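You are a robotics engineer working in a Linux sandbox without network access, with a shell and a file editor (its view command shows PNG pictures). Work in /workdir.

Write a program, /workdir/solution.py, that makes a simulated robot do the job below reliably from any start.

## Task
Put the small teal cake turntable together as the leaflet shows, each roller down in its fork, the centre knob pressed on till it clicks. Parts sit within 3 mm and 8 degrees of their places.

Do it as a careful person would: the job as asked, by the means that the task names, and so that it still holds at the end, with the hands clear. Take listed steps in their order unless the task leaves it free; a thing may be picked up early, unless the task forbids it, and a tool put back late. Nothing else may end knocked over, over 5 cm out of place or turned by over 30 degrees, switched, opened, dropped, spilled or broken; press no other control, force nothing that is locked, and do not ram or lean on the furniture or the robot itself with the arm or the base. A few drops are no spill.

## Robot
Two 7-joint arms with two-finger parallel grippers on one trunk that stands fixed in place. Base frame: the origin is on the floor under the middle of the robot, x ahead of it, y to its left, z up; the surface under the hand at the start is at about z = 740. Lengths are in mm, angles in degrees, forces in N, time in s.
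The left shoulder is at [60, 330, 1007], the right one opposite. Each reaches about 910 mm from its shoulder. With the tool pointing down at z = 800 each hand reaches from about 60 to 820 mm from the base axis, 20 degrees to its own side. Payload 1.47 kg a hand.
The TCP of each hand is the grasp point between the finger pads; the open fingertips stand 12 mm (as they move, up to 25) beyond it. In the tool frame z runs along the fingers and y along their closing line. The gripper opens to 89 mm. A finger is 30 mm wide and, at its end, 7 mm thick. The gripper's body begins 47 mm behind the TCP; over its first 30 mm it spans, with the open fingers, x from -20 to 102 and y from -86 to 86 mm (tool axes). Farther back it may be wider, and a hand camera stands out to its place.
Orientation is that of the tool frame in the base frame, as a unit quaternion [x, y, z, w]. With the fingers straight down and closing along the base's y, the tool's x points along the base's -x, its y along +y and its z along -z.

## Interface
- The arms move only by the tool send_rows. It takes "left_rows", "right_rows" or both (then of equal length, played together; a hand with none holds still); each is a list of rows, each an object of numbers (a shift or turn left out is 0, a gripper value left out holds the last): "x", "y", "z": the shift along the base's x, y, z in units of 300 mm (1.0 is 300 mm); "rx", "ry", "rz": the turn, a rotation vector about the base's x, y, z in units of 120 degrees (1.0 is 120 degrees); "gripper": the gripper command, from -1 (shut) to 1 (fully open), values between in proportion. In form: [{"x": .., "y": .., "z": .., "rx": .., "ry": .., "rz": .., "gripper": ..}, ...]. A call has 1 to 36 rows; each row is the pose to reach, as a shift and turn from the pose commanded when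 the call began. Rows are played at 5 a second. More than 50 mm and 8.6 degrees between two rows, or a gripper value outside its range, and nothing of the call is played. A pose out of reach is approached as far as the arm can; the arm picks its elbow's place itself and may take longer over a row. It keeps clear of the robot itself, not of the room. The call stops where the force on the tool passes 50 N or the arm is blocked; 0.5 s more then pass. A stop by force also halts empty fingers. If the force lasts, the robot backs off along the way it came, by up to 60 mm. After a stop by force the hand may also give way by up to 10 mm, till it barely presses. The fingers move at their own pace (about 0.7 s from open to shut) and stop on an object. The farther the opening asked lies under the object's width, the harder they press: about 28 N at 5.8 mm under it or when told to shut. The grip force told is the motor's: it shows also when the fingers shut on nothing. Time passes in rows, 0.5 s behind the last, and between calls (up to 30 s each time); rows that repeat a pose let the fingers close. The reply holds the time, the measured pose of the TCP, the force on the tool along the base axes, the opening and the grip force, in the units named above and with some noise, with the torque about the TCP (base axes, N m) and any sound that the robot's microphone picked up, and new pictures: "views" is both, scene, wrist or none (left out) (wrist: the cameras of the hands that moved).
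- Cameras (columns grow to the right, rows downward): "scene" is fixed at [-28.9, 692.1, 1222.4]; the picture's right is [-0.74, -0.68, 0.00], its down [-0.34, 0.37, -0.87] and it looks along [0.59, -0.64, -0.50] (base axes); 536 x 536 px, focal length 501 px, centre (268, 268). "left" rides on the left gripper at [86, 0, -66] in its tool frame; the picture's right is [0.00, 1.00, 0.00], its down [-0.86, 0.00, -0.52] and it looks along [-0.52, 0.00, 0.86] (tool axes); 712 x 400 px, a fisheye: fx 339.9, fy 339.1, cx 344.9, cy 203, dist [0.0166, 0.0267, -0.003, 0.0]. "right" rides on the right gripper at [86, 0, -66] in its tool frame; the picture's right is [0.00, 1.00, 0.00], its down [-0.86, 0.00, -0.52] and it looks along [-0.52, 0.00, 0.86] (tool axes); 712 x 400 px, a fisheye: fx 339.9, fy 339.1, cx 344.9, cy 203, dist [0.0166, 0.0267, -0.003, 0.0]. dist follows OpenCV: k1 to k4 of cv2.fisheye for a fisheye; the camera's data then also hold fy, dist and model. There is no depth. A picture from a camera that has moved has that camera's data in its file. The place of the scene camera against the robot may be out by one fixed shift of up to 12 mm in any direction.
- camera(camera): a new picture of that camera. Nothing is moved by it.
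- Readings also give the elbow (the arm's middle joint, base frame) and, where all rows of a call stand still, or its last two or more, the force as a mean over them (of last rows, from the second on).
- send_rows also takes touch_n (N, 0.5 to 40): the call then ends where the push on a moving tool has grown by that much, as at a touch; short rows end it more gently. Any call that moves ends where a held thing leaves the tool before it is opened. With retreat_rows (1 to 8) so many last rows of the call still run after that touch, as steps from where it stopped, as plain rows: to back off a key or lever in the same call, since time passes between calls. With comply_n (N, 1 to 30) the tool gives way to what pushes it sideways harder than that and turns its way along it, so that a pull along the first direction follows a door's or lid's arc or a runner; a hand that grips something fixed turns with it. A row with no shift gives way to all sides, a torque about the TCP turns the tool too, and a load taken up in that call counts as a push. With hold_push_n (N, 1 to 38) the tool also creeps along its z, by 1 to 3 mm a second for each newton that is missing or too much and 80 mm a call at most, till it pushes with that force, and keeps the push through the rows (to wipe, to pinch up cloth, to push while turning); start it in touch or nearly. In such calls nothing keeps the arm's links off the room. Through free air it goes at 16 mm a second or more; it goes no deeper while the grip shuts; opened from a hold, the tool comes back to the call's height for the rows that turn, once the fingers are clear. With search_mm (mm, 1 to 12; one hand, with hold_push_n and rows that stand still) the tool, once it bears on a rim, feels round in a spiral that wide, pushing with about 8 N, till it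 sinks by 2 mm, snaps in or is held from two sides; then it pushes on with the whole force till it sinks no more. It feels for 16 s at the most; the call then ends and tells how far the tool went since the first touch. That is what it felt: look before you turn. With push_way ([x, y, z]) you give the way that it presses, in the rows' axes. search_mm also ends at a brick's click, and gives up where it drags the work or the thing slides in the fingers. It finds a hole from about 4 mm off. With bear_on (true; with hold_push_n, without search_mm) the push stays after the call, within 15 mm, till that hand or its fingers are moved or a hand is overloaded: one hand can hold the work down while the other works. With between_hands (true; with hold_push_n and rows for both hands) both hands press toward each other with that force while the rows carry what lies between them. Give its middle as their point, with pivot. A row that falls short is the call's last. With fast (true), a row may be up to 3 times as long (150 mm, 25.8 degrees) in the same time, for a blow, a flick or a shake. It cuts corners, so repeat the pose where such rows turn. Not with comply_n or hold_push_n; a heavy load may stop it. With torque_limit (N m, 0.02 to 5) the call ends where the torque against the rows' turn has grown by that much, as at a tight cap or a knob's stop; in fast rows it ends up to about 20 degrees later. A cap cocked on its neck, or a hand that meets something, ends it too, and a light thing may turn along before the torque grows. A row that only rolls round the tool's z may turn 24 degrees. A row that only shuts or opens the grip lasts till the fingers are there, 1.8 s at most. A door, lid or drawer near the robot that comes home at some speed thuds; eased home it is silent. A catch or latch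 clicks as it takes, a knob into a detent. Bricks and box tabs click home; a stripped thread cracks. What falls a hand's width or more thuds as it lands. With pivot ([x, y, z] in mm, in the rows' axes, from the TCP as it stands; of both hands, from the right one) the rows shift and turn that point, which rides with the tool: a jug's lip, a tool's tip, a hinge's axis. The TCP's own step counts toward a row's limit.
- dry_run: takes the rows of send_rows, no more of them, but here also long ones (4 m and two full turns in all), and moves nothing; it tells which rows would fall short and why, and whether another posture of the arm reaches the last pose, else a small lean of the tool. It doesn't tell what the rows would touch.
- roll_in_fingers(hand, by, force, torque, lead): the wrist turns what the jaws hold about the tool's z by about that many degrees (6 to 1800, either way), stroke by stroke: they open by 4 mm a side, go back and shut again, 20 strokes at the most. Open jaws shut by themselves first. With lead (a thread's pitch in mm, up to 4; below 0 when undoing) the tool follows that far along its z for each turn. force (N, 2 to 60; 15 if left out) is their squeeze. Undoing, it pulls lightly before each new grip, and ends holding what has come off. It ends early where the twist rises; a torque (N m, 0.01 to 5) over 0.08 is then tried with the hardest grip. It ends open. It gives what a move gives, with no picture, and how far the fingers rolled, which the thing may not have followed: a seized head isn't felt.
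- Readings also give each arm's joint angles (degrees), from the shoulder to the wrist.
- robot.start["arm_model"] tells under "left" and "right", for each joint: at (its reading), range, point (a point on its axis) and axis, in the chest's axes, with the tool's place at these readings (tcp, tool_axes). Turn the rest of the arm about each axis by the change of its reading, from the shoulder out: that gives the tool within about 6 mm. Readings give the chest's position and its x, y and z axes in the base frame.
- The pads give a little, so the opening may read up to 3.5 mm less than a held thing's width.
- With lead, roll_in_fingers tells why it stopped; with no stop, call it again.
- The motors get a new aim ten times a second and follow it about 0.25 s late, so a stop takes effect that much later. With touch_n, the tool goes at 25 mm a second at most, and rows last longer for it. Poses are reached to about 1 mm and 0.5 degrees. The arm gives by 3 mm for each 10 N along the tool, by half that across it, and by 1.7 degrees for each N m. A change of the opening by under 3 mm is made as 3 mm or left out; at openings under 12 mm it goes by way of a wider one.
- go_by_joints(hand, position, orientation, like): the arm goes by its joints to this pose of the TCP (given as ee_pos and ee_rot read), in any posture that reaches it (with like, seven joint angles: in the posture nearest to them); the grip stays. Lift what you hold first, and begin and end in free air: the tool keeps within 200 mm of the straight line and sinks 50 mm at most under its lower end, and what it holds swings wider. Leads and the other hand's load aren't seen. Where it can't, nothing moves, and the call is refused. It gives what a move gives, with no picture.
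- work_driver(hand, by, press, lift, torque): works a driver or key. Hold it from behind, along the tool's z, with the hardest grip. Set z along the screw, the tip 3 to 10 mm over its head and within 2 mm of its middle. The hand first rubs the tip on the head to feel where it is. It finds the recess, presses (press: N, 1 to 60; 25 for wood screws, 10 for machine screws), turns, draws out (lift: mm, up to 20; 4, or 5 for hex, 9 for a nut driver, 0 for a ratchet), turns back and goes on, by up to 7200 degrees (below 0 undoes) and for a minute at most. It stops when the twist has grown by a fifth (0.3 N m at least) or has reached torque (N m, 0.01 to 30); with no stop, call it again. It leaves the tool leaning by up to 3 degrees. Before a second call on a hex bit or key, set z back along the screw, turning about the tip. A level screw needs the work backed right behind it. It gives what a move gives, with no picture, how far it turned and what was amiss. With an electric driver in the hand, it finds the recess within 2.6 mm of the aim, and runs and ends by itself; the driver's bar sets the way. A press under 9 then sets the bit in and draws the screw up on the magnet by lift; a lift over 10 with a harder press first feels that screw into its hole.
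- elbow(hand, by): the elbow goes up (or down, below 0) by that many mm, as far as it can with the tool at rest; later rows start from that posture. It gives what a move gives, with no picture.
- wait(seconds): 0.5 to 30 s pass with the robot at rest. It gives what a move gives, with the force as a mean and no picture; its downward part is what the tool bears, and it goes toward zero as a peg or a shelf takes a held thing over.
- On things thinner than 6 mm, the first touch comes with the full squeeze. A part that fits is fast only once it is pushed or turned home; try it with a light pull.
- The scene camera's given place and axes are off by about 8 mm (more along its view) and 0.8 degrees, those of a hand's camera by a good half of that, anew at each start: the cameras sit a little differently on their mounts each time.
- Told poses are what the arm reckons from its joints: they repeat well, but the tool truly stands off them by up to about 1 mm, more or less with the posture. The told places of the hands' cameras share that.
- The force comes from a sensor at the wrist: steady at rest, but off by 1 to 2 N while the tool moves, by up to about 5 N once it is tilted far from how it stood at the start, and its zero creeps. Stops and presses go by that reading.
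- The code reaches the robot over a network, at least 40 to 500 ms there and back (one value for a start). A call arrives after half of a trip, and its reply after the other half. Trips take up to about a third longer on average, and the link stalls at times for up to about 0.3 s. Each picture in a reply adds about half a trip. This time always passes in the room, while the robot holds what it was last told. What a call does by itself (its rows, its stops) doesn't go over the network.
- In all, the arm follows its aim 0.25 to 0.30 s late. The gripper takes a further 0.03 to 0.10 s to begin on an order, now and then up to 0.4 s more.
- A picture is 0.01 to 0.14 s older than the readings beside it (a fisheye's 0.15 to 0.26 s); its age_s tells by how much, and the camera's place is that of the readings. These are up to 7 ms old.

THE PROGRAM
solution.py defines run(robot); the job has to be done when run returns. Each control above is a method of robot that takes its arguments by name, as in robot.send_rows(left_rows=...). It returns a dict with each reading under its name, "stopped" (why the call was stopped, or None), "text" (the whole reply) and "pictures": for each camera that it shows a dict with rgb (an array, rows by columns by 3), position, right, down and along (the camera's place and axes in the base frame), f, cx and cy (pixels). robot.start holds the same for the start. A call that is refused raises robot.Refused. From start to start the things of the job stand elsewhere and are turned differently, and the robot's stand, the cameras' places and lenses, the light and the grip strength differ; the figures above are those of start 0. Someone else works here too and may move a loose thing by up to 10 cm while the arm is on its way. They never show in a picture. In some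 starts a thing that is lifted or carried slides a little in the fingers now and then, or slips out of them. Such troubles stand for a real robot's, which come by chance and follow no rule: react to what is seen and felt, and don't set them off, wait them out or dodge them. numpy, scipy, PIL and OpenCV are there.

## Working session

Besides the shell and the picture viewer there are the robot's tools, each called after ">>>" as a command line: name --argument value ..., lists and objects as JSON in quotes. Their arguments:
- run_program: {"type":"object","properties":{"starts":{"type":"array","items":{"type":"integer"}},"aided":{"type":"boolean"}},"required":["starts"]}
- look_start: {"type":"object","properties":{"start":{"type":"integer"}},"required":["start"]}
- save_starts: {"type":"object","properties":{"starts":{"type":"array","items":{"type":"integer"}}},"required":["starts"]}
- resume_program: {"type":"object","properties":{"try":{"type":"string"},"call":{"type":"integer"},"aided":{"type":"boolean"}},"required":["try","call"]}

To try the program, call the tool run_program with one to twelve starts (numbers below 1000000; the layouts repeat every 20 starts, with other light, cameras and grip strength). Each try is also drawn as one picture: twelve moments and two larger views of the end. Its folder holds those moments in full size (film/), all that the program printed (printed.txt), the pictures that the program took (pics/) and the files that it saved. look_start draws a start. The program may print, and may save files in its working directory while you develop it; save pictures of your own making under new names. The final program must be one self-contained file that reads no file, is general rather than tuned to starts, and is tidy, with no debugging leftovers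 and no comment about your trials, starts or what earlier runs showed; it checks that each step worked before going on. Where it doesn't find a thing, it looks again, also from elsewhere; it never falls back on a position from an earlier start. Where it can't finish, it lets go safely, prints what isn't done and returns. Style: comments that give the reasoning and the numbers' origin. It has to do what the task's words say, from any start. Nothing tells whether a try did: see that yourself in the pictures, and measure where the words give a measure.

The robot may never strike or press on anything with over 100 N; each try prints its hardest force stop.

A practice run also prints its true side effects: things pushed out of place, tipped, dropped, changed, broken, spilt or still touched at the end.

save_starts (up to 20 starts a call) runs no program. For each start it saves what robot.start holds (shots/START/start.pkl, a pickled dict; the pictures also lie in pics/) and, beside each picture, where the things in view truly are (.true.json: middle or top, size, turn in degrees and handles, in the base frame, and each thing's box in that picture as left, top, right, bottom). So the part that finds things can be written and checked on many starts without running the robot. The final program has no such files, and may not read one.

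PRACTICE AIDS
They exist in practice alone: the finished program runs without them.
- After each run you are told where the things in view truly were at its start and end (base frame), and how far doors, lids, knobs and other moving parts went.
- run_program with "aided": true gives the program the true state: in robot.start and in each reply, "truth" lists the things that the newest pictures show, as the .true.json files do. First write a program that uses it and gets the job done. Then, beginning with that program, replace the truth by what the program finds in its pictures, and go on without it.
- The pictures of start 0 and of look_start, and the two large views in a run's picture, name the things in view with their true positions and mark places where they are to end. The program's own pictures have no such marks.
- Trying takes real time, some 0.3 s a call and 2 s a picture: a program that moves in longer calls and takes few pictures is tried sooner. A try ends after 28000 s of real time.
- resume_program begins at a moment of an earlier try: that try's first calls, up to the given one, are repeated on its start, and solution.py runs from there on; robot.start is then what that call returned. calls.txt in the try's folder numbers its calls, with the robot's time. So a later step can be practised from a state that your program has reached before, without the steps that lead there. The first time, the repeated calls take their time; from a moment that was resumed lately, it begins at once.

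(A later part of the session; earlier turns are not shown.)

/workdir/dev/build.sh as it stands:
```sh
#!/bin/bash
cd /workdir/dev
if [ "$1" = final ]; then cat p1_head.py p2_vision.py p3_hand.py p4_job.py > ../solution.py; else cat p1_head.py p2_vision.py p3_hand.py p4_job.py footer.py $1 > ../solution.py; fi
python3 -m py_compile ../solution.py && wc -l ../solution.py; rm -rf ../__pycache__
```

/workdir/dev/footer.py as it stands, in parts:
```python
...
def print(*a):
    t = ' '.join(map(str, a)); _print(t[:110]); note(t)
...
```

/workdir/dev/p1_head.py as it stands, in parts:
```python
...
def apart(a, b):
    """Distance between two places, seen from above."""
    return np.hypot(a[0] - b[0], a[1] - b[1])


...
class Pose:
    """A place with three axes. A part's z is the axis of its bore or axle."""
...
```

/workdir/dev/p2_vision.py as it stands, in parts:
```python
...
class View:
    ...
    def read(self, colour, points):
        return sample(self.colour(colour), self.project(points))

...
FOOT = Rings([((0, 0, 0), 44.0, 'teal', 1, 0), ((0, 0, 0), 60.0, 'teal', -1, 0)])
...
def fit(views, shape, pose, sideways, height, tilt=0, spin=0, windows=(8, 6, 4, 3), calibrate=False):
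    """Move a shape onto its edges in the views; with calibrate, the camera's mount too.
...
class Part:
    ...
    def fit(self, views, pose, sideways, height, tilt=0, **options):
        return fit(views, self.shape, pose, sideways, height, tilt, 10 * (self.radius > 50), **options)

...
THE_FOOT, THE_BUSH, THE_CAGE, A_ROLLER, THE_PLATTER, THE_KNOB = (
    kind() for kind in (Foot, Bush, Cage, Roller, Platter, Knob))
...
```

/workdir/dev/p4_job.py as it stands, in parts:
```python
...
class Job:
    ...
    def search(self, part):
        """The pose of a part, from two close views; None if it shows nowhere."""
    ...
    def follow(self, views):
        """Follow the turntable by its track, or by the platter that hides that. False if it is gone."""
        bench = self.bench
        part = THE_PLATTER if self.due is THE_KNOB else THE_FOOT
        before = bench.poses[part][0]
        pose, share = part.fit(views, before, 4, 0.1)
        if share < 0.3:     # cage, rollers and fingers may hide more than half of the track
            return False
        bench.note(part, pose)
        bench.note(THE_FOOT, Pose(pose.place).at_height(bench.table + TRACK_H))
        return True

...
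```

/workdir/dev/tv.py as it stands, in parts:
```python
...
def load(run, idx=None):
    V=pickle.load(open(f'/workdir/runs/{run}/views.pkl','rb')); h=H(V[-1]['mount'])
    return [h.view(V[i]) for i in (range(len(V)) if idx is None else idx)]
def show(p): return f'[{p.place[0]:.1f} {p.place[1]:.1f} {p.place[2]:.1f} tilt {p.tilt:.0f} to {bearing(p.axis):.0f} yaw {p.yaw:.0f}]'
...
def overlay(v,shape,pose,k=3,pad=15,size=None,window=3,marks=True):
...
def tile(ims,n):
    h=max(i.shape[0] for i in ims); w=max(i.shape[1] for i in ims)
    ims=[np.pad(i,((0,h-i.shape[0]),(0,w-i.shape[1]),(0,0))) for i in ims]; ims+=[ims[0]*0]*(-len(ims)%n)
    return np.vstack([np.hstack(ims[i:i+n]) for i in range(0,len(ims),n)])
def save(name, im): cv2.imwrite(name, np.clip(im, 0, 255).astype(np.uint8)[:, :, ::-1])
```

View /workdir/runs/029_start47/film.png

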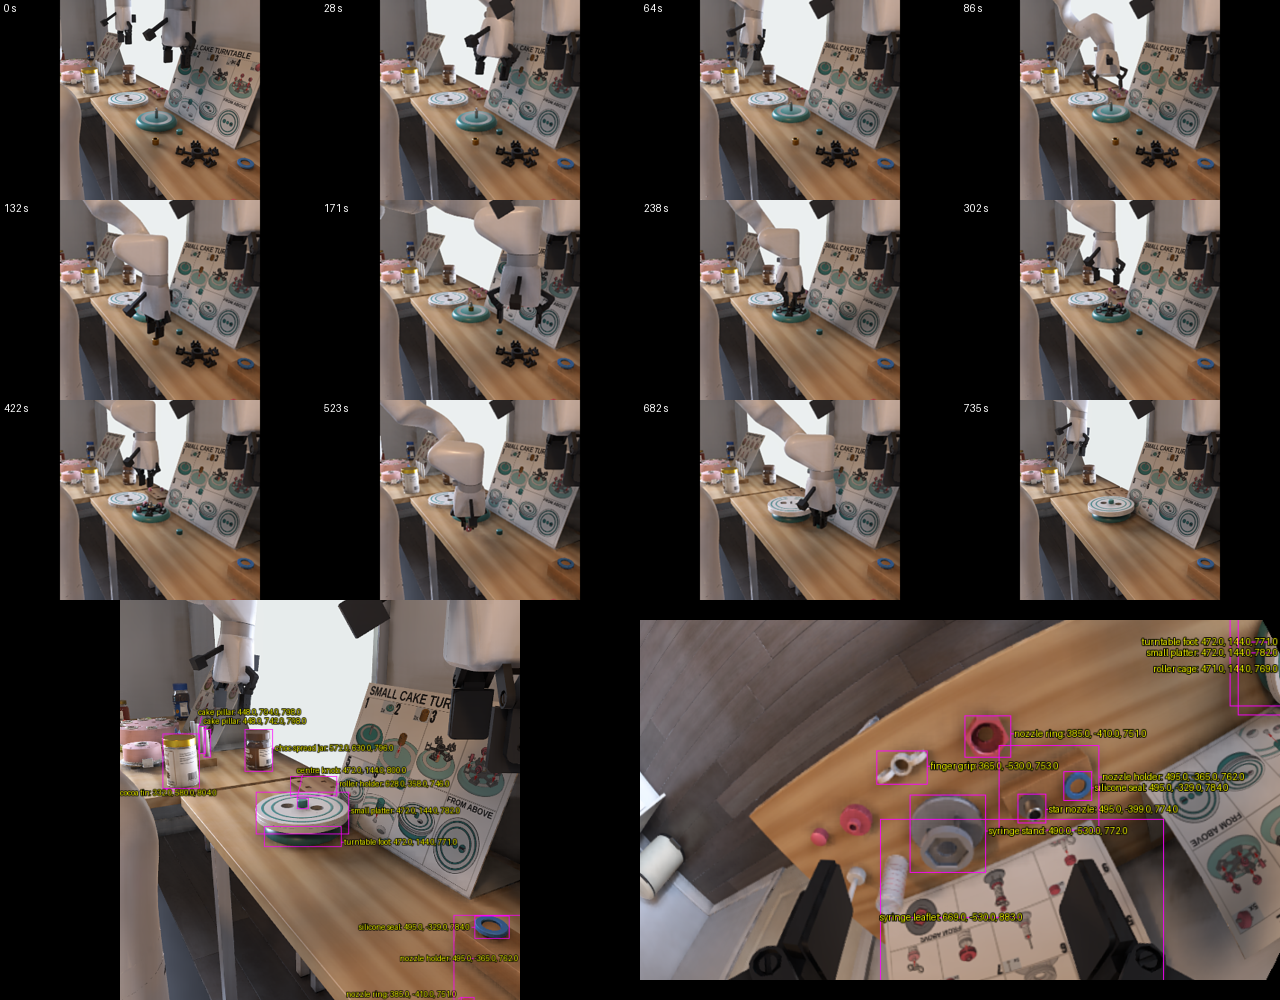

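```bash
cd /workdir; n=$(grep -n "no longer there" runs/029_start47/log.txt | cut -d: -f1); sed -n "$((n-14)),$((n+40))p" runs/029_start47/log.txt | cut -c1-170; for s in 40 41 42 45 47 51; do echo -n "$s: "; grep "follow foot" runs/029_start$s/log.txt | awk '{printf "%s ", $NF}'; echo; done
```

```text
##   found roller [657.9 383.7 758.7 tilt 90 to -6 yaw -6]
##   grip room 17 yaw -6 lean 18 [ 8.   0.  21.5]
498.2 l n1  at [627.4 352.3 836.8] yaw 45 lean 24 f [-0.1  0.4 -0.5] w 31.9 j [38, 25, -38, 121, -8, 23, -123] 
501.5 l n11  at [659.  383.8 809.3] yaw -6 lean 18 f [-0.3  0.3 -0.2] w 31.9 j [-42, 34, 37, 113, -35, 25, -168] 
    view 64
##   pick roller [ 0.9  0.7 -0. ] 0.0 0.96
504.6 l n1  at [659.7 383.8 803.5] yaw -6 lean 18 f [-0.4  0.1 -0.5] w 31.9 j [-41, 35, 36, 112, -36, 25, -168] 
506.7 l n6 {'touch_n': 6} at [659.7 384.2 781.7] yaw -5 lean 18 f [-0.1  0.7 -0.1] w 31.9 j [-39, 37, 33, 112, -38, 22, -166] 
508.5 l n1  at [659.8 384.2 782. ] yaw -5 lean 18 f [-0.1  0.7 -0.2] w 22.0 j [-39, 37, 33, 112, -38, 22, -166] 
509.8 l n2  at [660.2 384.5 797.9] yaw -5 lean 18 f [-0.1  0.6 -0.2] w 22.0 j [-40, 36, 35, 112, -37, 24, -167] 
515.2 l n22  at [487.6 185.1 843.1] yaw 87 lean 18 f [ 0.1  0.7 -0.8] w 22.0 j [-98, -21, 122, 125, 1, 50, -69] 
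517.5 l n7  at [503.1 104.8 841.1] yaw 126 lean 18 f [-0.2  0.7 -0.5] w 22.0 j [-106, -38, 127, 101, 22, 72, -41] 
    view 65
##   follow foot [-1.4 -1.5  0. ] 0.0 0.26
## Trying again: the turntable is no longer there
522.7 l n11  at [390.7   2.2 786. ] yaw 70 lean 18 f [ 0.1  0.6 -0.3] w 22.0 j [-87, -30, 136, 121, 6, 47, -64] 
524.6 l n5 {'touch_n': 4} at [390.4   2.  777.6] yaw 70 lean 18 f [-0.1  0.4  0.4] w 22.0 j [-88, -31, 136, 121, 7, 46, -64] stopped in row 5 (left hand): the force on th
525.9 l n1  at [390.4   2.  777.6] yaw 70 lean 18 f [ 0.1  0.4 -0.3] w 30.1 j [-88, -31, 136, 121, 7, 46, -64] 
527.8 l n5  at [390.    2.2 847.9] yaw 70 lean 18 f [ 0.   0.4 -0.4] w 30.1 j [-82, -22, 130, 119, 2, 55, -62] 
532.0 l n16  at [370.3 299.4 969.9] yaw 70 lean 18 f [ 0.   0.3 -0.5] w 30.1 j [-104, 50, 136, 144, -48, 88, -56] 
536.8 l n0 joints at [420.  400.8 970.3] yaw 15 lean -10 f [-0.3  0.5 -0.1] w 30.1 j [42, -18, -48, 127, -12, 76, -165] 
540.8 l n15  at [470.4 116.8 896.7] yaw 85 lean -0 f [-0.3  0.6 -0.2] w 30.1 j [48, 4, -21, 125, 2, 52, -69] 
542.3 l n1  at [470.4 117.  896.8] yaw 85 lean -0 f [-0.3  0.6 -0.3] w 88.7 j [48, 4, -21, 125, 2, 52, -69] 
    view 66
547.3 l n10  at [492.8 126.4 897. ] yaw 135 lean -0 f [-0.2  0.5 -0.4] w 88.7 j [48, 7, -23, 122, 4, 52, -22] 
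    view 67
##   follow foot [-0.4 -0.3  0. ] 0.0 0.56
##   on_spindle cage [0.6 0.  0.6] 0.3 0.7
##   empty_forks roller [-0.1 -0.8  1.2] 3.1 0.9
##   empty_forks roller [-0.1  1.   0. ] 0.3 0.71
##   empty_forks roller [-0.9  0.6  0.4] 0.4 0.67
##   empty_forks roller [0.3 0.3 1.7] 1.2 0.86
##   empty_forks roller [-0.4  1.7  4.4] 1.4 0.17
## roller  549
552.6 l n10  at [392.7  -6.4 844.1] yaw 115 lean -0 f [-0.4  0.6 -0.4] w 88.7 j [62, 11, -17, 126, 4, 43, -23] 
    view 68
557.5 l n10  at [386.8  -6.7 843.9] yaw 65 lean 0 f [-0.2  0.7  0. ] w 88.7 j [56, 10, -10, 127, 2, 43, -71] 
    view 69
##   found roller [390.3 4.2 750.7 tilt 90 to 70 yaw 70]
##   grip room 134 yaw 70 lean 0 [ 0.   0.  19.5]
562.0 l n1  at [386.8  -6.7 843.9] yaw 65 lean 0 f [-0.2  0.7  0.1] w 32.5 j [56, 10, -10, 127, 2, 43, -71] 
564.1 l n6  at [390.4   3.9 798.1] yaw 70 lean 0 f [0.1 0.4 0.1] w 32.5 j [54, 15, -10, 129, 4, 36, -68] 
    view 70
##   pick roller [-0.2 -0.2 -0. ] 0.0 1.0
567.2 l n1  at [389.8   4.3 792.3] yaw 70 lean 0 f [-0.1  0.7  0. ] w 32.5 j [54, 16, -9, 130, 4, 35, -68] 
569.3 l n6 {'touch_n': 6} at [390.    3.9 770.5] yaw 70 lean 0 f [0.  0.7 0. ] w 32.5 j [56, 19, -11, 130, 7, 32, -70] 
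571.1 l n1  at [390.1   3.9 770.7] yaw 70 lean 0 f [-0.7  1.3  2.5] w 22.0 j [56, 19, -11, 130, 7, 32, -70] 
572.4 l n2  at [389.9   4.4 794.6] yaw 70 lean 0 f [-0.1  0.4 -0.3] w 22.0 j [56, 15, -12, 130, 5, 36, -69] 
575.4 l n10  at [504.7 103.8 837.6] yaw 126 lean -0 f [ 0.2  0.4 -0.2] w 22.0 j [50, 17, -23, 120, 9, 44, -33] 
    view 71
##   follow foot [-0.  -0.5  0. ] 0.0 0.35
582.0 l n19 {'touch_n': 6} at [503.5 103.4 793.3] yaw 126 lean -0 f [-0.1  0.5  0. ] w 22.0 j [50, 22, -23, 122, 13, 38, -36] 
##   lowered [-0.3  0.3  2.6] [-0.1  0.5  0. ]
583.5 l n1  at [503.9 103.  793.7] yaw 127 lean -0 f [-0.3  0.6  0.1] w 30.1 j [50, 22, -23, 122, 13, 38, -36] 
585.3 l n4  at [503.5 103.  844.4] yaw 127 lean -0 f [ 0.   0.5 -0.3] w 30.1 j [51, 16, -25, 120, 9, 45, -33] 
40: 1.0 0.9 1.0 0.67 0.59 0.54 0.6 0.59 0.61 0.56 0.61 0.46 0.59 0.55 0.61 0.62 
41: 1.0 0.89 1.0 0.58 0.57 0.57 0.52 0.58 0.55 0.61 0.64 0.59 0.51 0.58 0.46 0.6 0.59 
42: 1.0 0.9 1.0 0.6 0.58 0.6 0.62 0.54 0.61 0.49 0.63 0.54 0.64 0.6 0.62 0.63 
45: 0.99 0.9 0.99 0.74 0.67 0.62 0.51 0.59 0.63 0.57 0.64 0.63 0.47 0.61 0.38 0.62 0.61 
47: 0.96 0.9 0.96 0.7 0.72 0.57 0.52 0.56 0.58 0.53 0.38 0.37 0.34 0.56 0.38 0.55 0.26 0.56 0.35 0.61 
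51: 1.0 0.9 1.0 0.65 0.67 0.6 0.53 0.59 0.54 0.59 0.5 0.57 0.54 0.59 0.53 0.61 
```

```bash
cd /workdir/dev; cat > t23.py <<'E'
from tv import *
V=load('029_start47',[65,71,66])
P=Pose((472.0,144.5,760.0))
ims=[]
for v in V:
    p,s=THE_FOOT.fit([v],P,4,0.1); print(show(p),s)
    ims.append(overlay(v,FOOT,p,k=2,size=(640,520)))
save('/tmp/a.png',tile(ims,2))
E
python3 t23.py
```

```text
[471.1 144.2 760.0 tilt 0 to 0 yaw -0] 0.2396694214876033
[472.4 145.1 760.0 tilt 0 to 0 yaw -0] 0.3516483516483517
[472.5 145.5 760.0 tilt 0 to 0 yaw -0] 0.5526315789473685
```

View /tmp/a.png

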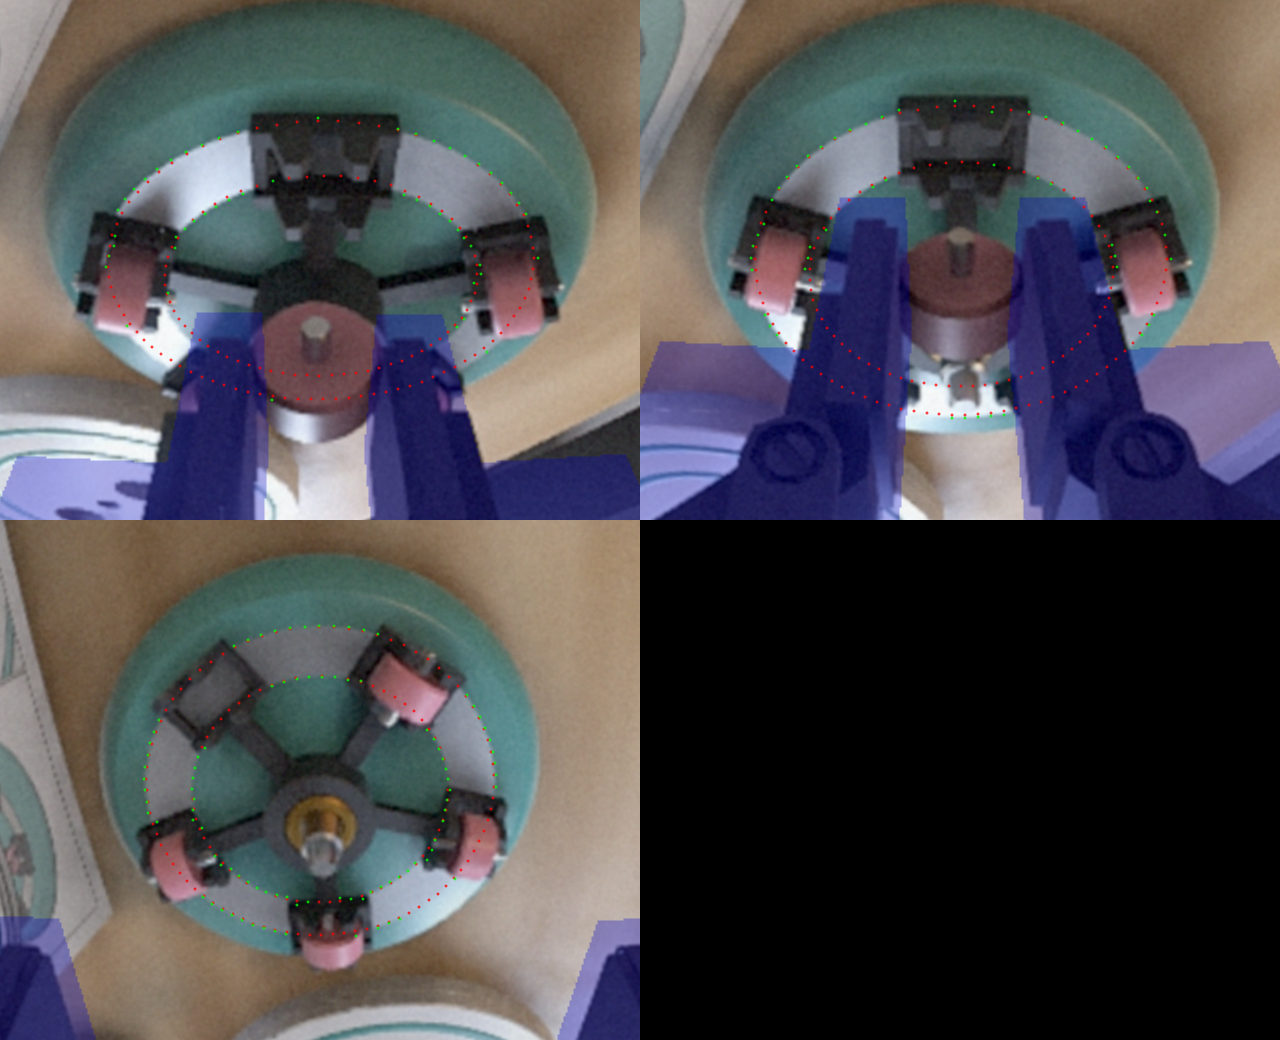

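```bash
cd /workdir/dev; cat > t24.py <<'E'
from tv import *
import re
rng=np.random.default_rng(0)
for run,P in (('029_start47',(472,144.5,760)),('029_start45',(442.9,153.1,760.4)),('029_start40',(503.7,128.4,760.4))):
    L=open(f'../runs/{run}/log.txt').read().split('\n')
    idx=[int(L[i-1].split()[-1]) for i,l in enumerate(L) if 'follow foot' in l and 'view' in L[i-1]]
    out={}
    for v in load(run,idx):
        for d in (8,15,30,60,100):
            for a in rng.uniform(0,6.28,4):
                p,s=THE_FOOT.fit([v],Pose(np.array(P)+(d*np.cos(a),d*np.sin(a),0)),4,0.1)
                if apart(p.place,P)>2.5: out.setdefault(d,[]).append(s)
    print(run,{d:(len(x),round(max(x),2),round(np.percentile(x,90),2)) for d,x in out.items()})
E
python3 t24.py
```

```text
029_start47 {30: (72, np.float64(0.21), np.float64(0.13)), 60: (72, np.float64(0.15), np.float64(0.11)), 100: (72, np.float64(0.15), np.float64(0.1)), 15: (57, np.float64(0.26), np.float64(0.15)), 8: (15, np.float64(0.33), np.float64(0.3))}
029_start45 {30: (56, np.float64(0.18), np.float64(0.13)), 60: (56, np.float64(0.11), np.float64(0.09)), 100: (56, np.float64(0.17), np.float64(0.1)), 15: (42, np.float64(0.23), np.float64(0.17)), 8: (9, np.float64(0.28), np.float64(0.28))}
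029_start40 {30: (52, np.float64(0.12), np.float64(0.11)), 60: (52, np.float64(0.11), np.float64(0.08)), 100: (52, np.float64(0.13), np.float64(0.1)), 15: (29, np.float64(0.27), np.float64(0.14))}
```

```bash
cd /workdir/dev; python3 - <<'E'
def sub(f, a, b):
    s=open(f).read(); assert s.count(a)==1, (s.count(a), a); open(f,'w').write(s.replace(a,b))
sub('p4_job.py',"        if share < 0.3:     # cage, rollers and fingers may hide more than half of the track","        if share < 0.22:    # cage, rollers and fingers may hide three quarters of the track")
E
./build.sh
```

```text
1501 ../solution.py
```

>>> run_program --starts '[50,52,53,54,55,58,59,48]'

```text
start 50: the program ran to its end; ended at 653 s after 400 calls; force stops 0; side effects: none; picture: runs/030_start50/film.png
truly, at the start (base frame, mm): turntable foot middle [459.0, 53.0, 771.0], turned -4.0 degrees; bronze bush middle [588.0, 38.0, 749.0], turned -40.0 degrees; roller cage middle [482.0, -143.0, 749.0], turned 117.0 degrees; turntable roller middle [658.0, 448.0, 759.0], turned -98.0 degrees; turntable roller middle [651.0, 395.0, 759.0], turned -98.0 degrees; turntable roller middle [644.0, 341.0, 759.0], turned -98.0 degrees; turntable roller middle [712.0, 414.0, 759.0], turned -98.0 degrees; turntable roller middle [705.0, 360.0, 759.0], turned -98.0 degrees; small platter middle [476.0, 381.0, 749.0], turned 68.0 degrees; centre knob middle [475.0, 208.0, 747.0], turned 111.0 degrees; roller holder middle [680.0, 392.0, 746.0], turned -98.0 degrees; turntable leaflet middle [719.0, 75.0, 883.0], turned -90.0 degrees; cocoa tin middle [382.0, 630.0, 804.0], turned -90.0 degrees; choc spread jar middle [622.0, 680.0, 796.0], turned -90.0 degrees; silicone seal middle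 [545.0, -279.0, 784.0], turned -90.0 degrees; nozzle holder middle [545.0, -315.0, 762.0], turned -90.0 degrees
truly, at the end (base frame, mm): turntable foot middle [460.0, 53.0, 771.0], turned -4.0 degrees; roller cage middle [460.0, 54.0, 769.0], turned 81.0 degrees; small platter middle [460.0, 53.0, 782.0], turned -50.0 degrees; centre knob middle [460.0, 53.0, 800.0], turned 103.0 degrees; cocoa tin middle [382.0, 630.0, 804.0], turned -90.0 degrees; finger grip middle [415.0, -480.0, 753.0], turned -90.0 degrees; nozzle ring middle [435.0, -360.0, 751.0], turned -90.0 degrees; roller holder middle [680.0, 391.0, 746.0], turned -98.0 degrees; star nozzle middle [545.0, -349.0, 774.0], turned -90.0 degrees; syringe stand middle [540.0, -480.0, 772.0], turned -90.0 degrees; silicone seal middle [545.0, -279.0, 784.0], turned -90.0 degrees; choc spread jar middle [622.0, 680.0, 796.0], turned -90.0 degrees; nozzle holder middle [545.0, -315.0, 762.0], turned -90.0 degrees; cake pillar middle [498.0, 792.0, 798.0], turned -90.0 degrees; syringe leaflet middle [719.0, -480.0, 883.0], turned -90.0 degrees
Trying again: stopped in row 8 (left hand): the held thing left the tool; the commanded pose is now the measur
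Trying again: the bush is no longer there
The turntable is together.

start 52: the program ran to its end; ended at 531 s after 333 calls; force stops 0; side effects: none; picture: runs/030_start52/film.png
truly, at the start (base frame, mm): turntable foot middle [517.0, 87.0, 771.0], turned -82.0 degrees; bronze bush middle [394.0, 140.0, 749.0], turned 77.0 degrees; roller cage middle [465.0, -149.0, 749.0], turned -52.0 degrees; turntable roller middle [650.0, 429.0, 759.0], turned -94.0 degrees; turntable roller middle [646.0, 375.0, 759.0], turned -94.0 degrees; turntable roller middle [643.0, 321.0, 759.0], turned -94.0 degrees; turntable roller middle [706.0, 398.0, 759.0], turned -94.0 degrees; turntable roller middle [703.0, 344.0, 759.0], turned -94.0 degrees; small platter middle [493.0, 289.0, 749.0], turned -1.0 degrees; centre knob middle [582.0, 442.0, 747.0], turned -90.0 degrees; turntable leaflet middle [706.0, 17.0, 883.0], turned -91.0 degrees; cocoa tin middle [382.0, 580.0, 804.0], turned -90.0 degrees; silicone seal middle [545.0, -329.0, 784.0], turned -90.0 degrees; nozzle holder middle [545.0, -365.0, 762.0], turned -90.0 degrees; roller holder middle [675.0, 374.0, 746.0], turned -94.0 degrees; choc spread jar middle [622.0, 630.0, 796.0], turned -90.0 degrees
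truly, at the end (base frame, mm): turntable foot middle [517.0, 87.0, 771.0], turned -82.0 degrees; roller cage middle [518.0, 86.0, 769.0], turned -32.0 degrees; turntable roller middle [497.0, 136.0, 771.0], turned -158.0 degrees; small platter middle [516.0, 87.0, 782.0], turned -40.0 degrees; centre knob middle [517.0, 87.0, 800.0], turned -130.0 degrees; cocoa tin middle [382.0, 580.0, 804.0], turned -90.0 degrees; nozzle ring middle [435.0, -410.0, 751.0], turned -90.0 degrees; finger grip middle [415.0, -530.0, 753.0], turned -90.0 degrees; roller holder middle [675.0, 374.0, 746.0], turned -94.0 degrees; star nozzle middle [545.0, -399.0, 774.0], turned -90.0 degrees; silicone seal middle [545.0, -329.0, 784.0], turned -90.0 degrees; nozzle holder middle [545.0, -365.0, 762.0], turned -90.0 degrees; syringe stand middle [540.0, -530.0, 772.0], turned -90.0 degrees
Trying again: the bush is no longer there
The turntable is together.

start 53: the program ran to its end; ended at 544 s after 310 calls; force stops 0; side effects: none; picture: runs/030_start53/film.png
truly, at the start (base frame, mm): turntable foot middle [427.0, 82.0, 771.0], turned -92.0 degrees; bronze bush middle [314.0, -18.0, 749.0], turned 170.0 degrees; roller cage middle [438.0, -120.0, 749.0], turned -6.0 degrees; turntable roller middle [530.0, 397.0, 759.0], turned -78.0 degrees; turntable roller middle [541.0, 344.0, 759.0], turned -78.0 degrees; turntable roller middle [553.0, 291.0, 759.0], turned -78.0 degrees; turntable roller middle [592.0, 382.0, 759.0], turned -78.0 degrees; turntable roller middle [604.0, 330.0, 759.0], turned -78.0 degrees; small platter middle [381.0, 357.0, 749.0], turned 95.0 degrees; centre knob middle [309.0, -83.0, 747.0], turned -46.0 degrees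; turntable leaflet middle [619.0, 25.0, 883.0], turned -90.0 degrees; cocoa tin middle [282.0, 580.0, 804.0], turned -90.0 degrees; choc spread jar middle [522.0, 630.0, 796.0], turned -90.0 degrees; cake pillar middle [398.0, 742.0, 798.0], turned -90.0 degrees; birthday candle middle [346.0, 728.0, 788.0], turned -90.0 degrees; roller holder middle [569.0, 351.0, 746.0], turned -78.0 degrees
truly, at the end (base frame, mm): turntable foot middle [427.0, 82.0, 771.0], turned -92.0 degrees; roller cage middle [429.0, 82.0, 769.0], turned 15.0 degrees; small platter middle [427.0, 82.0, 782.0], turned 130.0 degrees; centre knob middle [427.0, 82.0, 800.0], turned -16.0 degrees; roller holder middle [569.0, 351.0, 746.0], turned -78.0 degrees; cocoa tin middle [282.0, 580.0, 804.0], turned -90.0 degrees; choc spread jar middle [522.0, 630.0, 796.0], turned -90.0 degrees; star nozzle middle [445.0, -399.0, 774.0], turned -90.0 degrees; nozzle ring middle [335.0, -410.0, 751.0], turned -90.0 degrees; silicone seal middle [445.0, -329.0, 784.0], turned -90.0 degrees; finger grip middle [315.0, -530.0, 753.0], turned -90.0 degrees; nozzle holder middle [445.0, -365.0, 762.0], turned -90.0 degrees; syringe stand middle [440.0, -530.0, 772.0], turned -90.0 degrees; syringe leaflet middle [619.0, -530.0, 883.0], turned -90.0 degrees; turntable leaflet middle [619.0, 25.0, 883.0], turned -90.0 degrees
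The turntable is together.

start 54: the program ran to its end; ended at 609 s after 364 calls; force stops 0; side effects: none; picture: runs/030_start54/film.png
truly, at the start (base frame, mm): turntable foot middle [517.0, 109.0, 771.0], turned -103.0 degrees; bronze bush middle [408.0, -30.0, 749.0], turned 25.0 degrees; roller cage middle [466.0, -164.0, 749.0], turned -50.0 degrees; turntable roller middle [656.0, 403.0, 759.0], turned -90.0 degrees; turntable roller middle [656.0, 349.0, 759.0], turned -90.0 degrees; turntable roller middle [656.0, 295.0, 759.0], turned -90.0 degrees; turntable roller middle [714.0, 376.0, 759.0], turned -90.0 degrees; turntable roller middle [714.0, 322.0, 759.0], turned -90.0 degrees; small platter middle [522.0, 352.0, 749.0], turned -178.0 degrees; centre knob middle [514.0, -37.0, 747.0], turned 90.0 degrees; cocoa tin middle [382.0, 580.0, 804.0], turned -90.0 degrees; turntable leaflet middle [719.0, 25.0, 883.0], turned -90.0 degrees; roller holder middle [685.0, 350.0, 746.0], turned -90.0 degrees; choc spread jar middle [622.0, 630.0, 796.0], turned -90.0 degrees; silicone seal middle [545.0, -329.0, 784.0], turned -90.0 degrees
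truly, at the end (base frame, mm): turntable foot middle [518.0, 109.0, 771.0], turned -103.0 degrees; roller cage middle [519.0, 108.0, 769.0], turned -34.0 degrees; turntable roller middle [558.0, 141.0, 771.0], turned -51.0 degrees; small platter middle [517.0, 109.0, 782.0], turned -159.0 degrees; centre knob middle [518.0, 109.0, 800.0], turned 101.0 degrees; cocoa tin middle [382.0, 580.0, 804.0], turned -90.0 degrees; nozzle ring middle [435.0, -410.0, 751.0], turned -90.0 degrees; finger grip middle [415.0, -530.0, 753.0], turned -90.0 degrees; choc spread jar middle [622.0, 630.0, 796.0], turned -90.0 degrees; roller holder middle [685.0, 350.0, 746.0], turned -90.0 degrees; star nozzle middle [545.0, -399.0, 774.0], turned -90.0 degrees; silicone seal middle [545.0, -329.0, 784.0], turned -90.0 degrees; birthday candle middle [446.0, 728.0, 788.0], turned -90.0 degrees; nozzle holder middle [545.0, -365.0, 762.0], turned -90.0 degrees; syringe stand middle [540.0, -530.0, 772.0], turned -90.0 degrees; cake pillar middle [498.0, 742.0, 798.0], turned -90.0 degrees
Trying again: the knob is no longer there
The turntable is together.

start 55: the program ran to its end; ended at 564 s after 354 calls; force stops 0; side effects: none; picture: runs/030_start55/film.png
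truly, at the start (base frame, mm): turntable foot middle [509.0, 58.0, 771.0], turned -80.0 degrees; bronze bush middle [384.0, 36.0, 749.0], turned -177.0 degrees; roller cage middle [433.0, -138.0, 749.0], turned 77.0 degrees; turntable roller middle [636.0, 387.0, 759.0], turned -88.0 degrees; turntable roller middle [638.0, 333.0, 759.0], turned -88.0 degrees; turntable roller middle [639.0, 279.0, 759.0], turned -88.0 degrees; turntable roller middle [695.0, 361.0, 759.0], turned -88.0 degrees; turntable roller middle [697.0, 307.0, 759.0], turned -88.0 degrees; small platter middle [490.0, 309.0, 749.0], turned -97.0 degrees; centre knob middle [381.0, 109.0, 747.0], turned -90.0 degrees; cocoa tin middle [382.0, 580.0, 804.0], turned -90.0 degrees; roller holder middle [667.0, 334.0, 746.0], turned -88.0 degrees; turntable leaflet middle [705.0, -9.0, 883.0], turned -93.0 degrees; choc spread jar middle [622.0, 630.0, 796.0], turned -90.0 degrees; silicone seal middle [545.0, -329.0, 784.0], turned -90.0 degrees
truly, at the end (base frame, mm): turntable foot middle [509.0, 58.0, 771.0], turned -80.0 degrees; roller cage middle [509.0, 58.0, 769.0], turned 102.0 degrees; turntable roller middle [499.0, 107.0, 771.0], turned -168.0 degrees; small platter middle [509.0, 57.0, 782.0], turned 130.0 degrees; centre knob middle [509.0, 58.0, 800.0], turned -79.0 degrees; cocoa tin middle [382.0, 580.0, 804.0], turned -90.0 degrees; nozzle ring middle [435.0, -410.0, 751.0], turned -90.0 degrees; finger grip middle [415.0, -530.0, 753.0], turned -90.0 degrees; roller holder middle [666.0, 334.0, 746.0], turned -88.0 degrees; choc spread jar middle [622.0, 630.0, 796.0], turned -90.0 degrees; star nozzle middle [545.0, -399.0, 774.0], turned -90.0 degrees; silicone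 seal middle [545.0, -329.0, 784.0], turned -90.0 degrees; nozzle holder middle [545.0, -365.0, 762.0], turned -90.0 degrees; syringe stand middle [540.0, -530.0, 772.0], turned -90.0 degrees
The turntable is together.

start 58: the program ran to its end; ended at 670 s after 401 calls; force stops 0; side effects: none; picture: runs/030_start58/film.png
truly, at the start (base frame, mm): turntable foot middle [511.0, 158.0, 771.0], turned -91.0 degrees; bronze bush middle [386.0, 262.0, 749.0], turned 130.0 degrees; roller cage middle [484.0, -66.0, 749.0], turned -84.0 degrees; turntable roller middle [661.0, 437.0, 759.0], turned -90.0 degrees; turntable roller middle [661.0, 383.0, 759.0], turned -90.0 degrees; turntable roller middle [660.0, 329.0, 759.0], turned -90.0 degrees; turntable roller middle [719.0, 410.0, 759.0], turned -90.0 degrees; turntable roller middle [719.0, 356.0, 759.0], turned -90.0 degrees; small platter middle [499.0, 415.0, 749.0], turned 164.0 degrees; centre knob middle [543.0, 267.0, 747.0], turned -179.0 degrees; turntable leaflet middle [706.0, 17.0, 883.0], turned -88.0 degrees; cocoa tin middle [382.0, 630.0, 804.0], turned -90.0 degrees; silicone seal middle [545.0, -279.0, 784.0], turned -90.0 degrees; choc spread jar middle [622.0, 680.0, 796.0], turned -90.0 degrees; nozzle holder middle [545.0, -315.0, 762.0], turned -90.0 degrees; birthday candle middle [446.0, 778.0, 788.0], turned -90.0 degrees
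truly, at the end (base frame, mm): turntable foot middle [511.0, 158.0, 771.0], turned -91.0 degrees; roller cage middle [512.0, 157.0, 769.0], turned -64.0 degrees; small platter middle [511.0, 158.0, 782.0], turned -160.0 degrees; centre knob middle [511.0, 158.0, 800.0], turned 171.0 degrees; cocoa tin middle [382.0, 630.0, 804.0], turned -90.0 degrees; finger grip middle [415.0, -480.0, 753.0], turned -90.0 degrees; nozzle ring middle [435.0, -360.0, 751.0], turned -90.0 degrees; roller holder middle [690.0, 384.0, 746.0], turned -91.0 degrees; star nozzle middle [545.0, -349.0, 774.0], turned -90.0 degrees; syringe stand middle [540.0, -480.0, 772.0], turned -90.0 degrees; silicone seal middle [545.0, -279.0, 784.0], turned -90.0 degrees; choc spread jar middle [622.0, 680.0, 796.0], turned -90.0 degrees; nozzle holder middle [545.0, -315.0, 762.0], turned -90.0 degrees; syringe leaflet middle [719.0, -480.0, 883.0], turned -90.0 degrees
Trying again: stopped in row 10 (left hand): the held thing left the tool; the commanded pose is now the measu
The turntable is together.

start 59: the program ran to its end; ended at 604 s after 393 calls; force stops 0; side effects: none; picture: runs/030_start59/film.png
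truly, at the start (base frame, mm): turntable foot middle [414.0, 118.0, 771.0], turned -109.0 degrees; bronze bush middle [273.0, -162.0, 749.0], turned 86.0 degrees; roller cage middle [403.0, -94.0, 749.0], turned -50.0 degrees; turntable roller middle [533.0, 386.0, 759.0], turned -94.0 degrees; turntable roller middle [529.0, 332.0, 759.0], turned -94.0 degrees; turntable roller middle [526.0, 278.0, 759.0], turned -94.0 degrees; turntable roller middle [589.0, 355.0, 759.0], turned -94.0 degrees; turntable roller middle [585.0, 301.0, 759.0], turned -94.0 degrees; small platter middle [376.0, 391.0, 749.0], turned -175.0 degrees; centre knob middle [267.0, 69.0, 747.0], turned 41.0 degrees; turntable leaflet middle [619.0, 25.0, 883.0], turned -90.0 degrees; cocoa tin middle [282.0, 580.0, 804.0], turned -90.0 degrees; silicone seal middle [445.0, -329.0, 784.0], turned -90.0 degrees; choc spread jar middle [522.0, 630.0, 796.0], turned -90.0 degrees; roller holder middle [558.0, 331.0, 746.0], turned -94.0 degrees; nozzle holder middle [445.0, -365.0, 762.0], turned -90.0 degrees
truly, at the end (base frame, mm): turntable foot middle [414.0, 118.0, 771.0], turned -109.0 degrees; roller cage middle [415.0, 118.0, 769.0], turned -32.0 degrees; turntable roller middle [394.0, 167.0, 771.0], turned -157.0 degrees; small platter middle [414.0, 118.0, 782.0], turned 140.0 degrees; centre knob middle [414.0, 118.0, 800.0], turned 60.0 degrees; roller holder middle [557.0, 331.0, 746.0], turned -94.0 degrees; cocoa tin middle [282.0, 580.0, 804.0], turned -90.0 degrees; choc spread jar middle [522.0, 630.0, 796.0], turned -90.0 degrees; star nozzle middle [445.0, -399.0, 774.0], turned -90.0 degrees; nozzle ring middle [335.0, -410.0, 751.0], turned -90.0 degrees; silicone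 seal middle [445.0, -329.0, 784.0], turned -90.0 degrees; finger grip middle [315.0, -530.0, 753.0], turned -90.0 degrees; nozzle holder middle [445.0, -365.0, 762.0], turned -90.0 degrees; syringe stand middle [440.0, -530.0, 772.0], turned -90.0 degrees; syringe leaflet middle [619.0, -530.0, 883.0], turned -90.0 degrees; birthday candle middle [346.0, 728.0, 788.0], turned -90.0 degrees
Trying again: stopped in row 11 (left hand): the held thing left the tool; the commanded pose is now the measu
The turntable is together.

start 48: the program ran to its end; ended at 517 s after 320 calls; force stops 0; side effects: none; picture: runs/030_start48/film.png
truly, at the start (base frame, mm): turntable foot middle [504.0, 123.0, 771.0], turned -4.0 degrees; bronze bush middle [411.0, 3.0, 749.0], turned -55.0 degrees; roller cage middle [534.0, -50.0, 749.0], turned 83.0 degrees; turntable roller middle [621.0, 404.0, 759.0], turned -77.0 degrees; turntable roller middle [633.0, 352.0, 759.0], turned -77.0 degrees; turntable roller middle [645.0, 299.0, 759.0], turned -77.0 degrees; turntable roller middle [683.0, 391.0, 759.0], turned -77.0 degrees; turntable roller middle [696.0, 339.0, 759.0], turned -77.0 degrees; small platter middle [448.0, 354.0, 749.0], turned 64.0 degrees; centre knob middle [391.0, -84.0, 747.0], turned -18.0 degrees; cocoa tin middle [382.0, 580.0, 804.0], turned -90.0 degrees; choc spread jar middle [622.0, 630.0, 796.0], turned -90.0 degrees; birthday candle middle [446.0, 728.0, 788.0], turned -90.0 degrees; cake pillar middle [498.0, 742.0, 798.0], turned -90.0 degrees; birthday candle middle [446.0, 774.0, 788.0], turned -90.0 degrees; cake pillar middle [498.0, 794.0, 798.0], turned -90.0 degrees
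truly, at the end (base frame, mm): turntable foot middle [505.0, 123.0, 771.0], turned -4.0 degrees; roller cage middle [505.0, 124.0, 769.0], turned 91.0 degrees; small platter middle [504.0, 123.0, 782.0], turned -40.0 degrees; centre knob middle [505.0, 123.0, 800.0], turned 2.0 degrees; cocoa tin middle [382.0, 580.0, 804.0], turned -90.0 degrees; nozzle ring middle [435.0, -410.0, 751.0], turned -90.0 degrees; roller holder middle [661.0, 359.0, 746.0], turned -77.0 degrees; finger grip middle [415.0, -530.0, 753.0], turned -90.0 degrees; choc spread jar middle [622.0, 630.0, 796.0], turned -90.0 degrees; star nozzle middle [545.0, -399.0, 774.0], turned -90.0 degrees; silicone seal middle [545.0, -329.0, 784.0], turned -90.0 degrees; nozzle holder middle [545.0, -365.0, 762.0], turned -90.0 degrees; syringe stand middle [540.0, -530.0, 772.0], turned -90.0 degrees; syringe leaflet middle [719.0, -530.0, 883.0], turned -90.0 degrees
The turntable is together.
```

```bash
cd /workdir; for s in 50 58 59; do echo == $s; grep "##" runs/030_start$s/log.txt | grep -B3 -A12 "left the tool" | cut -c1-150; done
python3 - <<'E'
import glob,re,numpy as np
worst=[]
for f in sorted(glob.glob('/workdir/runs/0(29|30)*'.replace('(29|30)','[23][90]')+'/log.txt')):
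    if not re.search('029|030',f): continue
    L=open(f).read().split('\n')
    e=[l for l in L if 'empty_forks' in l][-5:]
    v=np.array([[float(x) for x in re.sub(r'[\[\]]',' ',l.split('roller')[1]).split()] for l in e])
    F=max(np.linalg.norm([float(x) for x in m.split()]) for l in L for m in re.findall(r' f \[(.*?)\]',l))
    print(f[14:25],'max off',np.linalg.norm(v[:,:3],axis=1).max().round(1),'max angle',v[:,3].max(),'least share',v[:,4].min(),'max force',round(F))
E
```

```text
== 50
##   found bush [587.4 37.7 749.9 tilt 0 to -36 yaw -0]
##   grip room 32 yaw 30 lean 0 [ 0.   0.  18.5]
##   pick bush [ 0.4  0.2 -0. ] 0.0 0.92
## Trying again: stopped in row 8 (left hand): the held thing left the tool; the commanded pose is now the measured one
##   follow foot [-0. -0. -0.] 0.0 0.91
##   on_spindle bush [0. 0. 0.] 0.0 0.0
## bush  88
##   found bush [443.9 -64.3 751.4 tilt 90 to 115 yaw -245]
##   grip room 102 yaw 115 lean 40 [-6.   0.  22.5]
##   pick bush [ 0.5  0.1 -0. ] 0.0 0.9
##   follow foot [0.1 0.1 0. ] 0.0 0.92
##   on_spindle bush [-0.  -0.1 -4. ] 0.0 0.0
## bush  147
##   found bush [542.6 177.6 749.9 tilt 0 to -21 yaw -0]
##   grip room 60 yaw 100 lean 0 [ 0.   0.  18.5]
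##   pick bush [0. 0. 0.] 0.0 0.0
== 58
##   found platter [499.2 414.7 758.3 tilt 0 to 60 yaw 74]
##   grip room 26 yaw 74 lean -35 [-13.7  -0.   19.8]
##   pick platter [-0.1 -0.1  0.1] 0.0 0.95
## Trying again: stopped in row 10 (left hand): the held thing left the tool; the commanded pose is now the measured one
##   on_spindle platter [1.2 0.5 0.5] 0.1 0.03
## platter aside 513
##   found platter [507.2 240.8 786.6 tilt 18 to 93 yaw 60]
##   grip room 72 yaw 60 lean -35 [-13.7   0.   19.8]
##   pick platter [ 0.1  0.3 -0. ] 0.0 0.96
##   on_spindle platter [ 0.1 -0.1 -6.8] 0.0 0.07
##   follow foot [-0.2  0.1  0. ] 0.0 0.55
##   on_spindle cage [ 0.4 -0.2  0.8] 0.1 0.65
##   empty_forks roller [-0.6 -0.9  1.3] 0.7 0.88
##   empty_forks roller [ 0.2  0.  -0.3] 0.7 0.69
##   empty_forks roller [-0.4 -0.2 -0.1] 0.5 0.59
##   empty_forks roller [ 0.1 -1.1  1.4] 0.6 0.9
== 59
##   found roller [588.1 355.6 759.7 tilt 90 to -6 yaw -6]
##   grip room 11 yaw 84 lean 0 [ 0.   0.  29.4]
##   pick roller [ 0.1 -0.4  0. ] 0.0 0.85
## Trying again: stopped in row 11 (left hand): the held thing left the tool; the commanded pose is now the measured one
##   follow foot [-0.1  0.2  0. ] 0.0 0.51
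##   on_spindle cage [-0.5  0.7  0.4] 0.1 0.69
##   empty_forks roller [0.3 0.6 0.7] 1.3 0.81
##   empty_forks roller [ 0.3  0.1 -0.1] 0.3 0.8
##   empty_forks roller [-0.6 -0.2  0.5] 0.7 0.84
##   empty_forks roller [-0.1  0.8  0.7] 0.7 0.86
##   empty_forks roller [ 2.  -0.6  5.7] 4.2 0.0
## roller  397
##   found roller [276.8 187.7 752.1 tilt 41 to 88 yaw 60]
##   grip room 217 yaw 88 lean -29 [-1.  0. 21.]
##   pick roller [-0.2 -0.1 -0. ] 0.0 0.81
##   follow foot [ 0.2  0.1 -0. ] 0.0 0.52
029_start40 max off 1.8 max angle 1.5 least share 0.74 max force 43
029_start41 max off 1.3 max angle 3.3 least share 0.67 max force 42
029_start42 max off 1.2 max angle 2.4 least share 0.86 max force 41
029_start45 max off 1.7 max angle 2.3 least share 0.72 max force 41
029_start47 max off 1.9 max angle 1.3 least share 0.74 max force 42
029_start51 max off 1.6 max angle 1.5 least share 0.69 max force 42
030_start48 max off 1.5 max angle 1.2 least share 0.72 max force 41
030_start50 max off 1.6 max angle 1.5 least share 0.57 max force 41
030_start52 max off 1.5 max angle 1.5 least share 0.61 max force 39
030_start53 max off 1.1 max angle 2.8 least share 0.76 max force 41
030_start54 max off 1.4 max angle 3.4 least share 0.74 max force 40
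030_start55 max off 1.7 max angle 3.0 least share 0.68 max force 42
030_start58 max off 1.8 max angle 1.3 least share 0.59 max force 41
030_start59 max off 1.5 max angle 0.7 least share 0.69 max force 42
```

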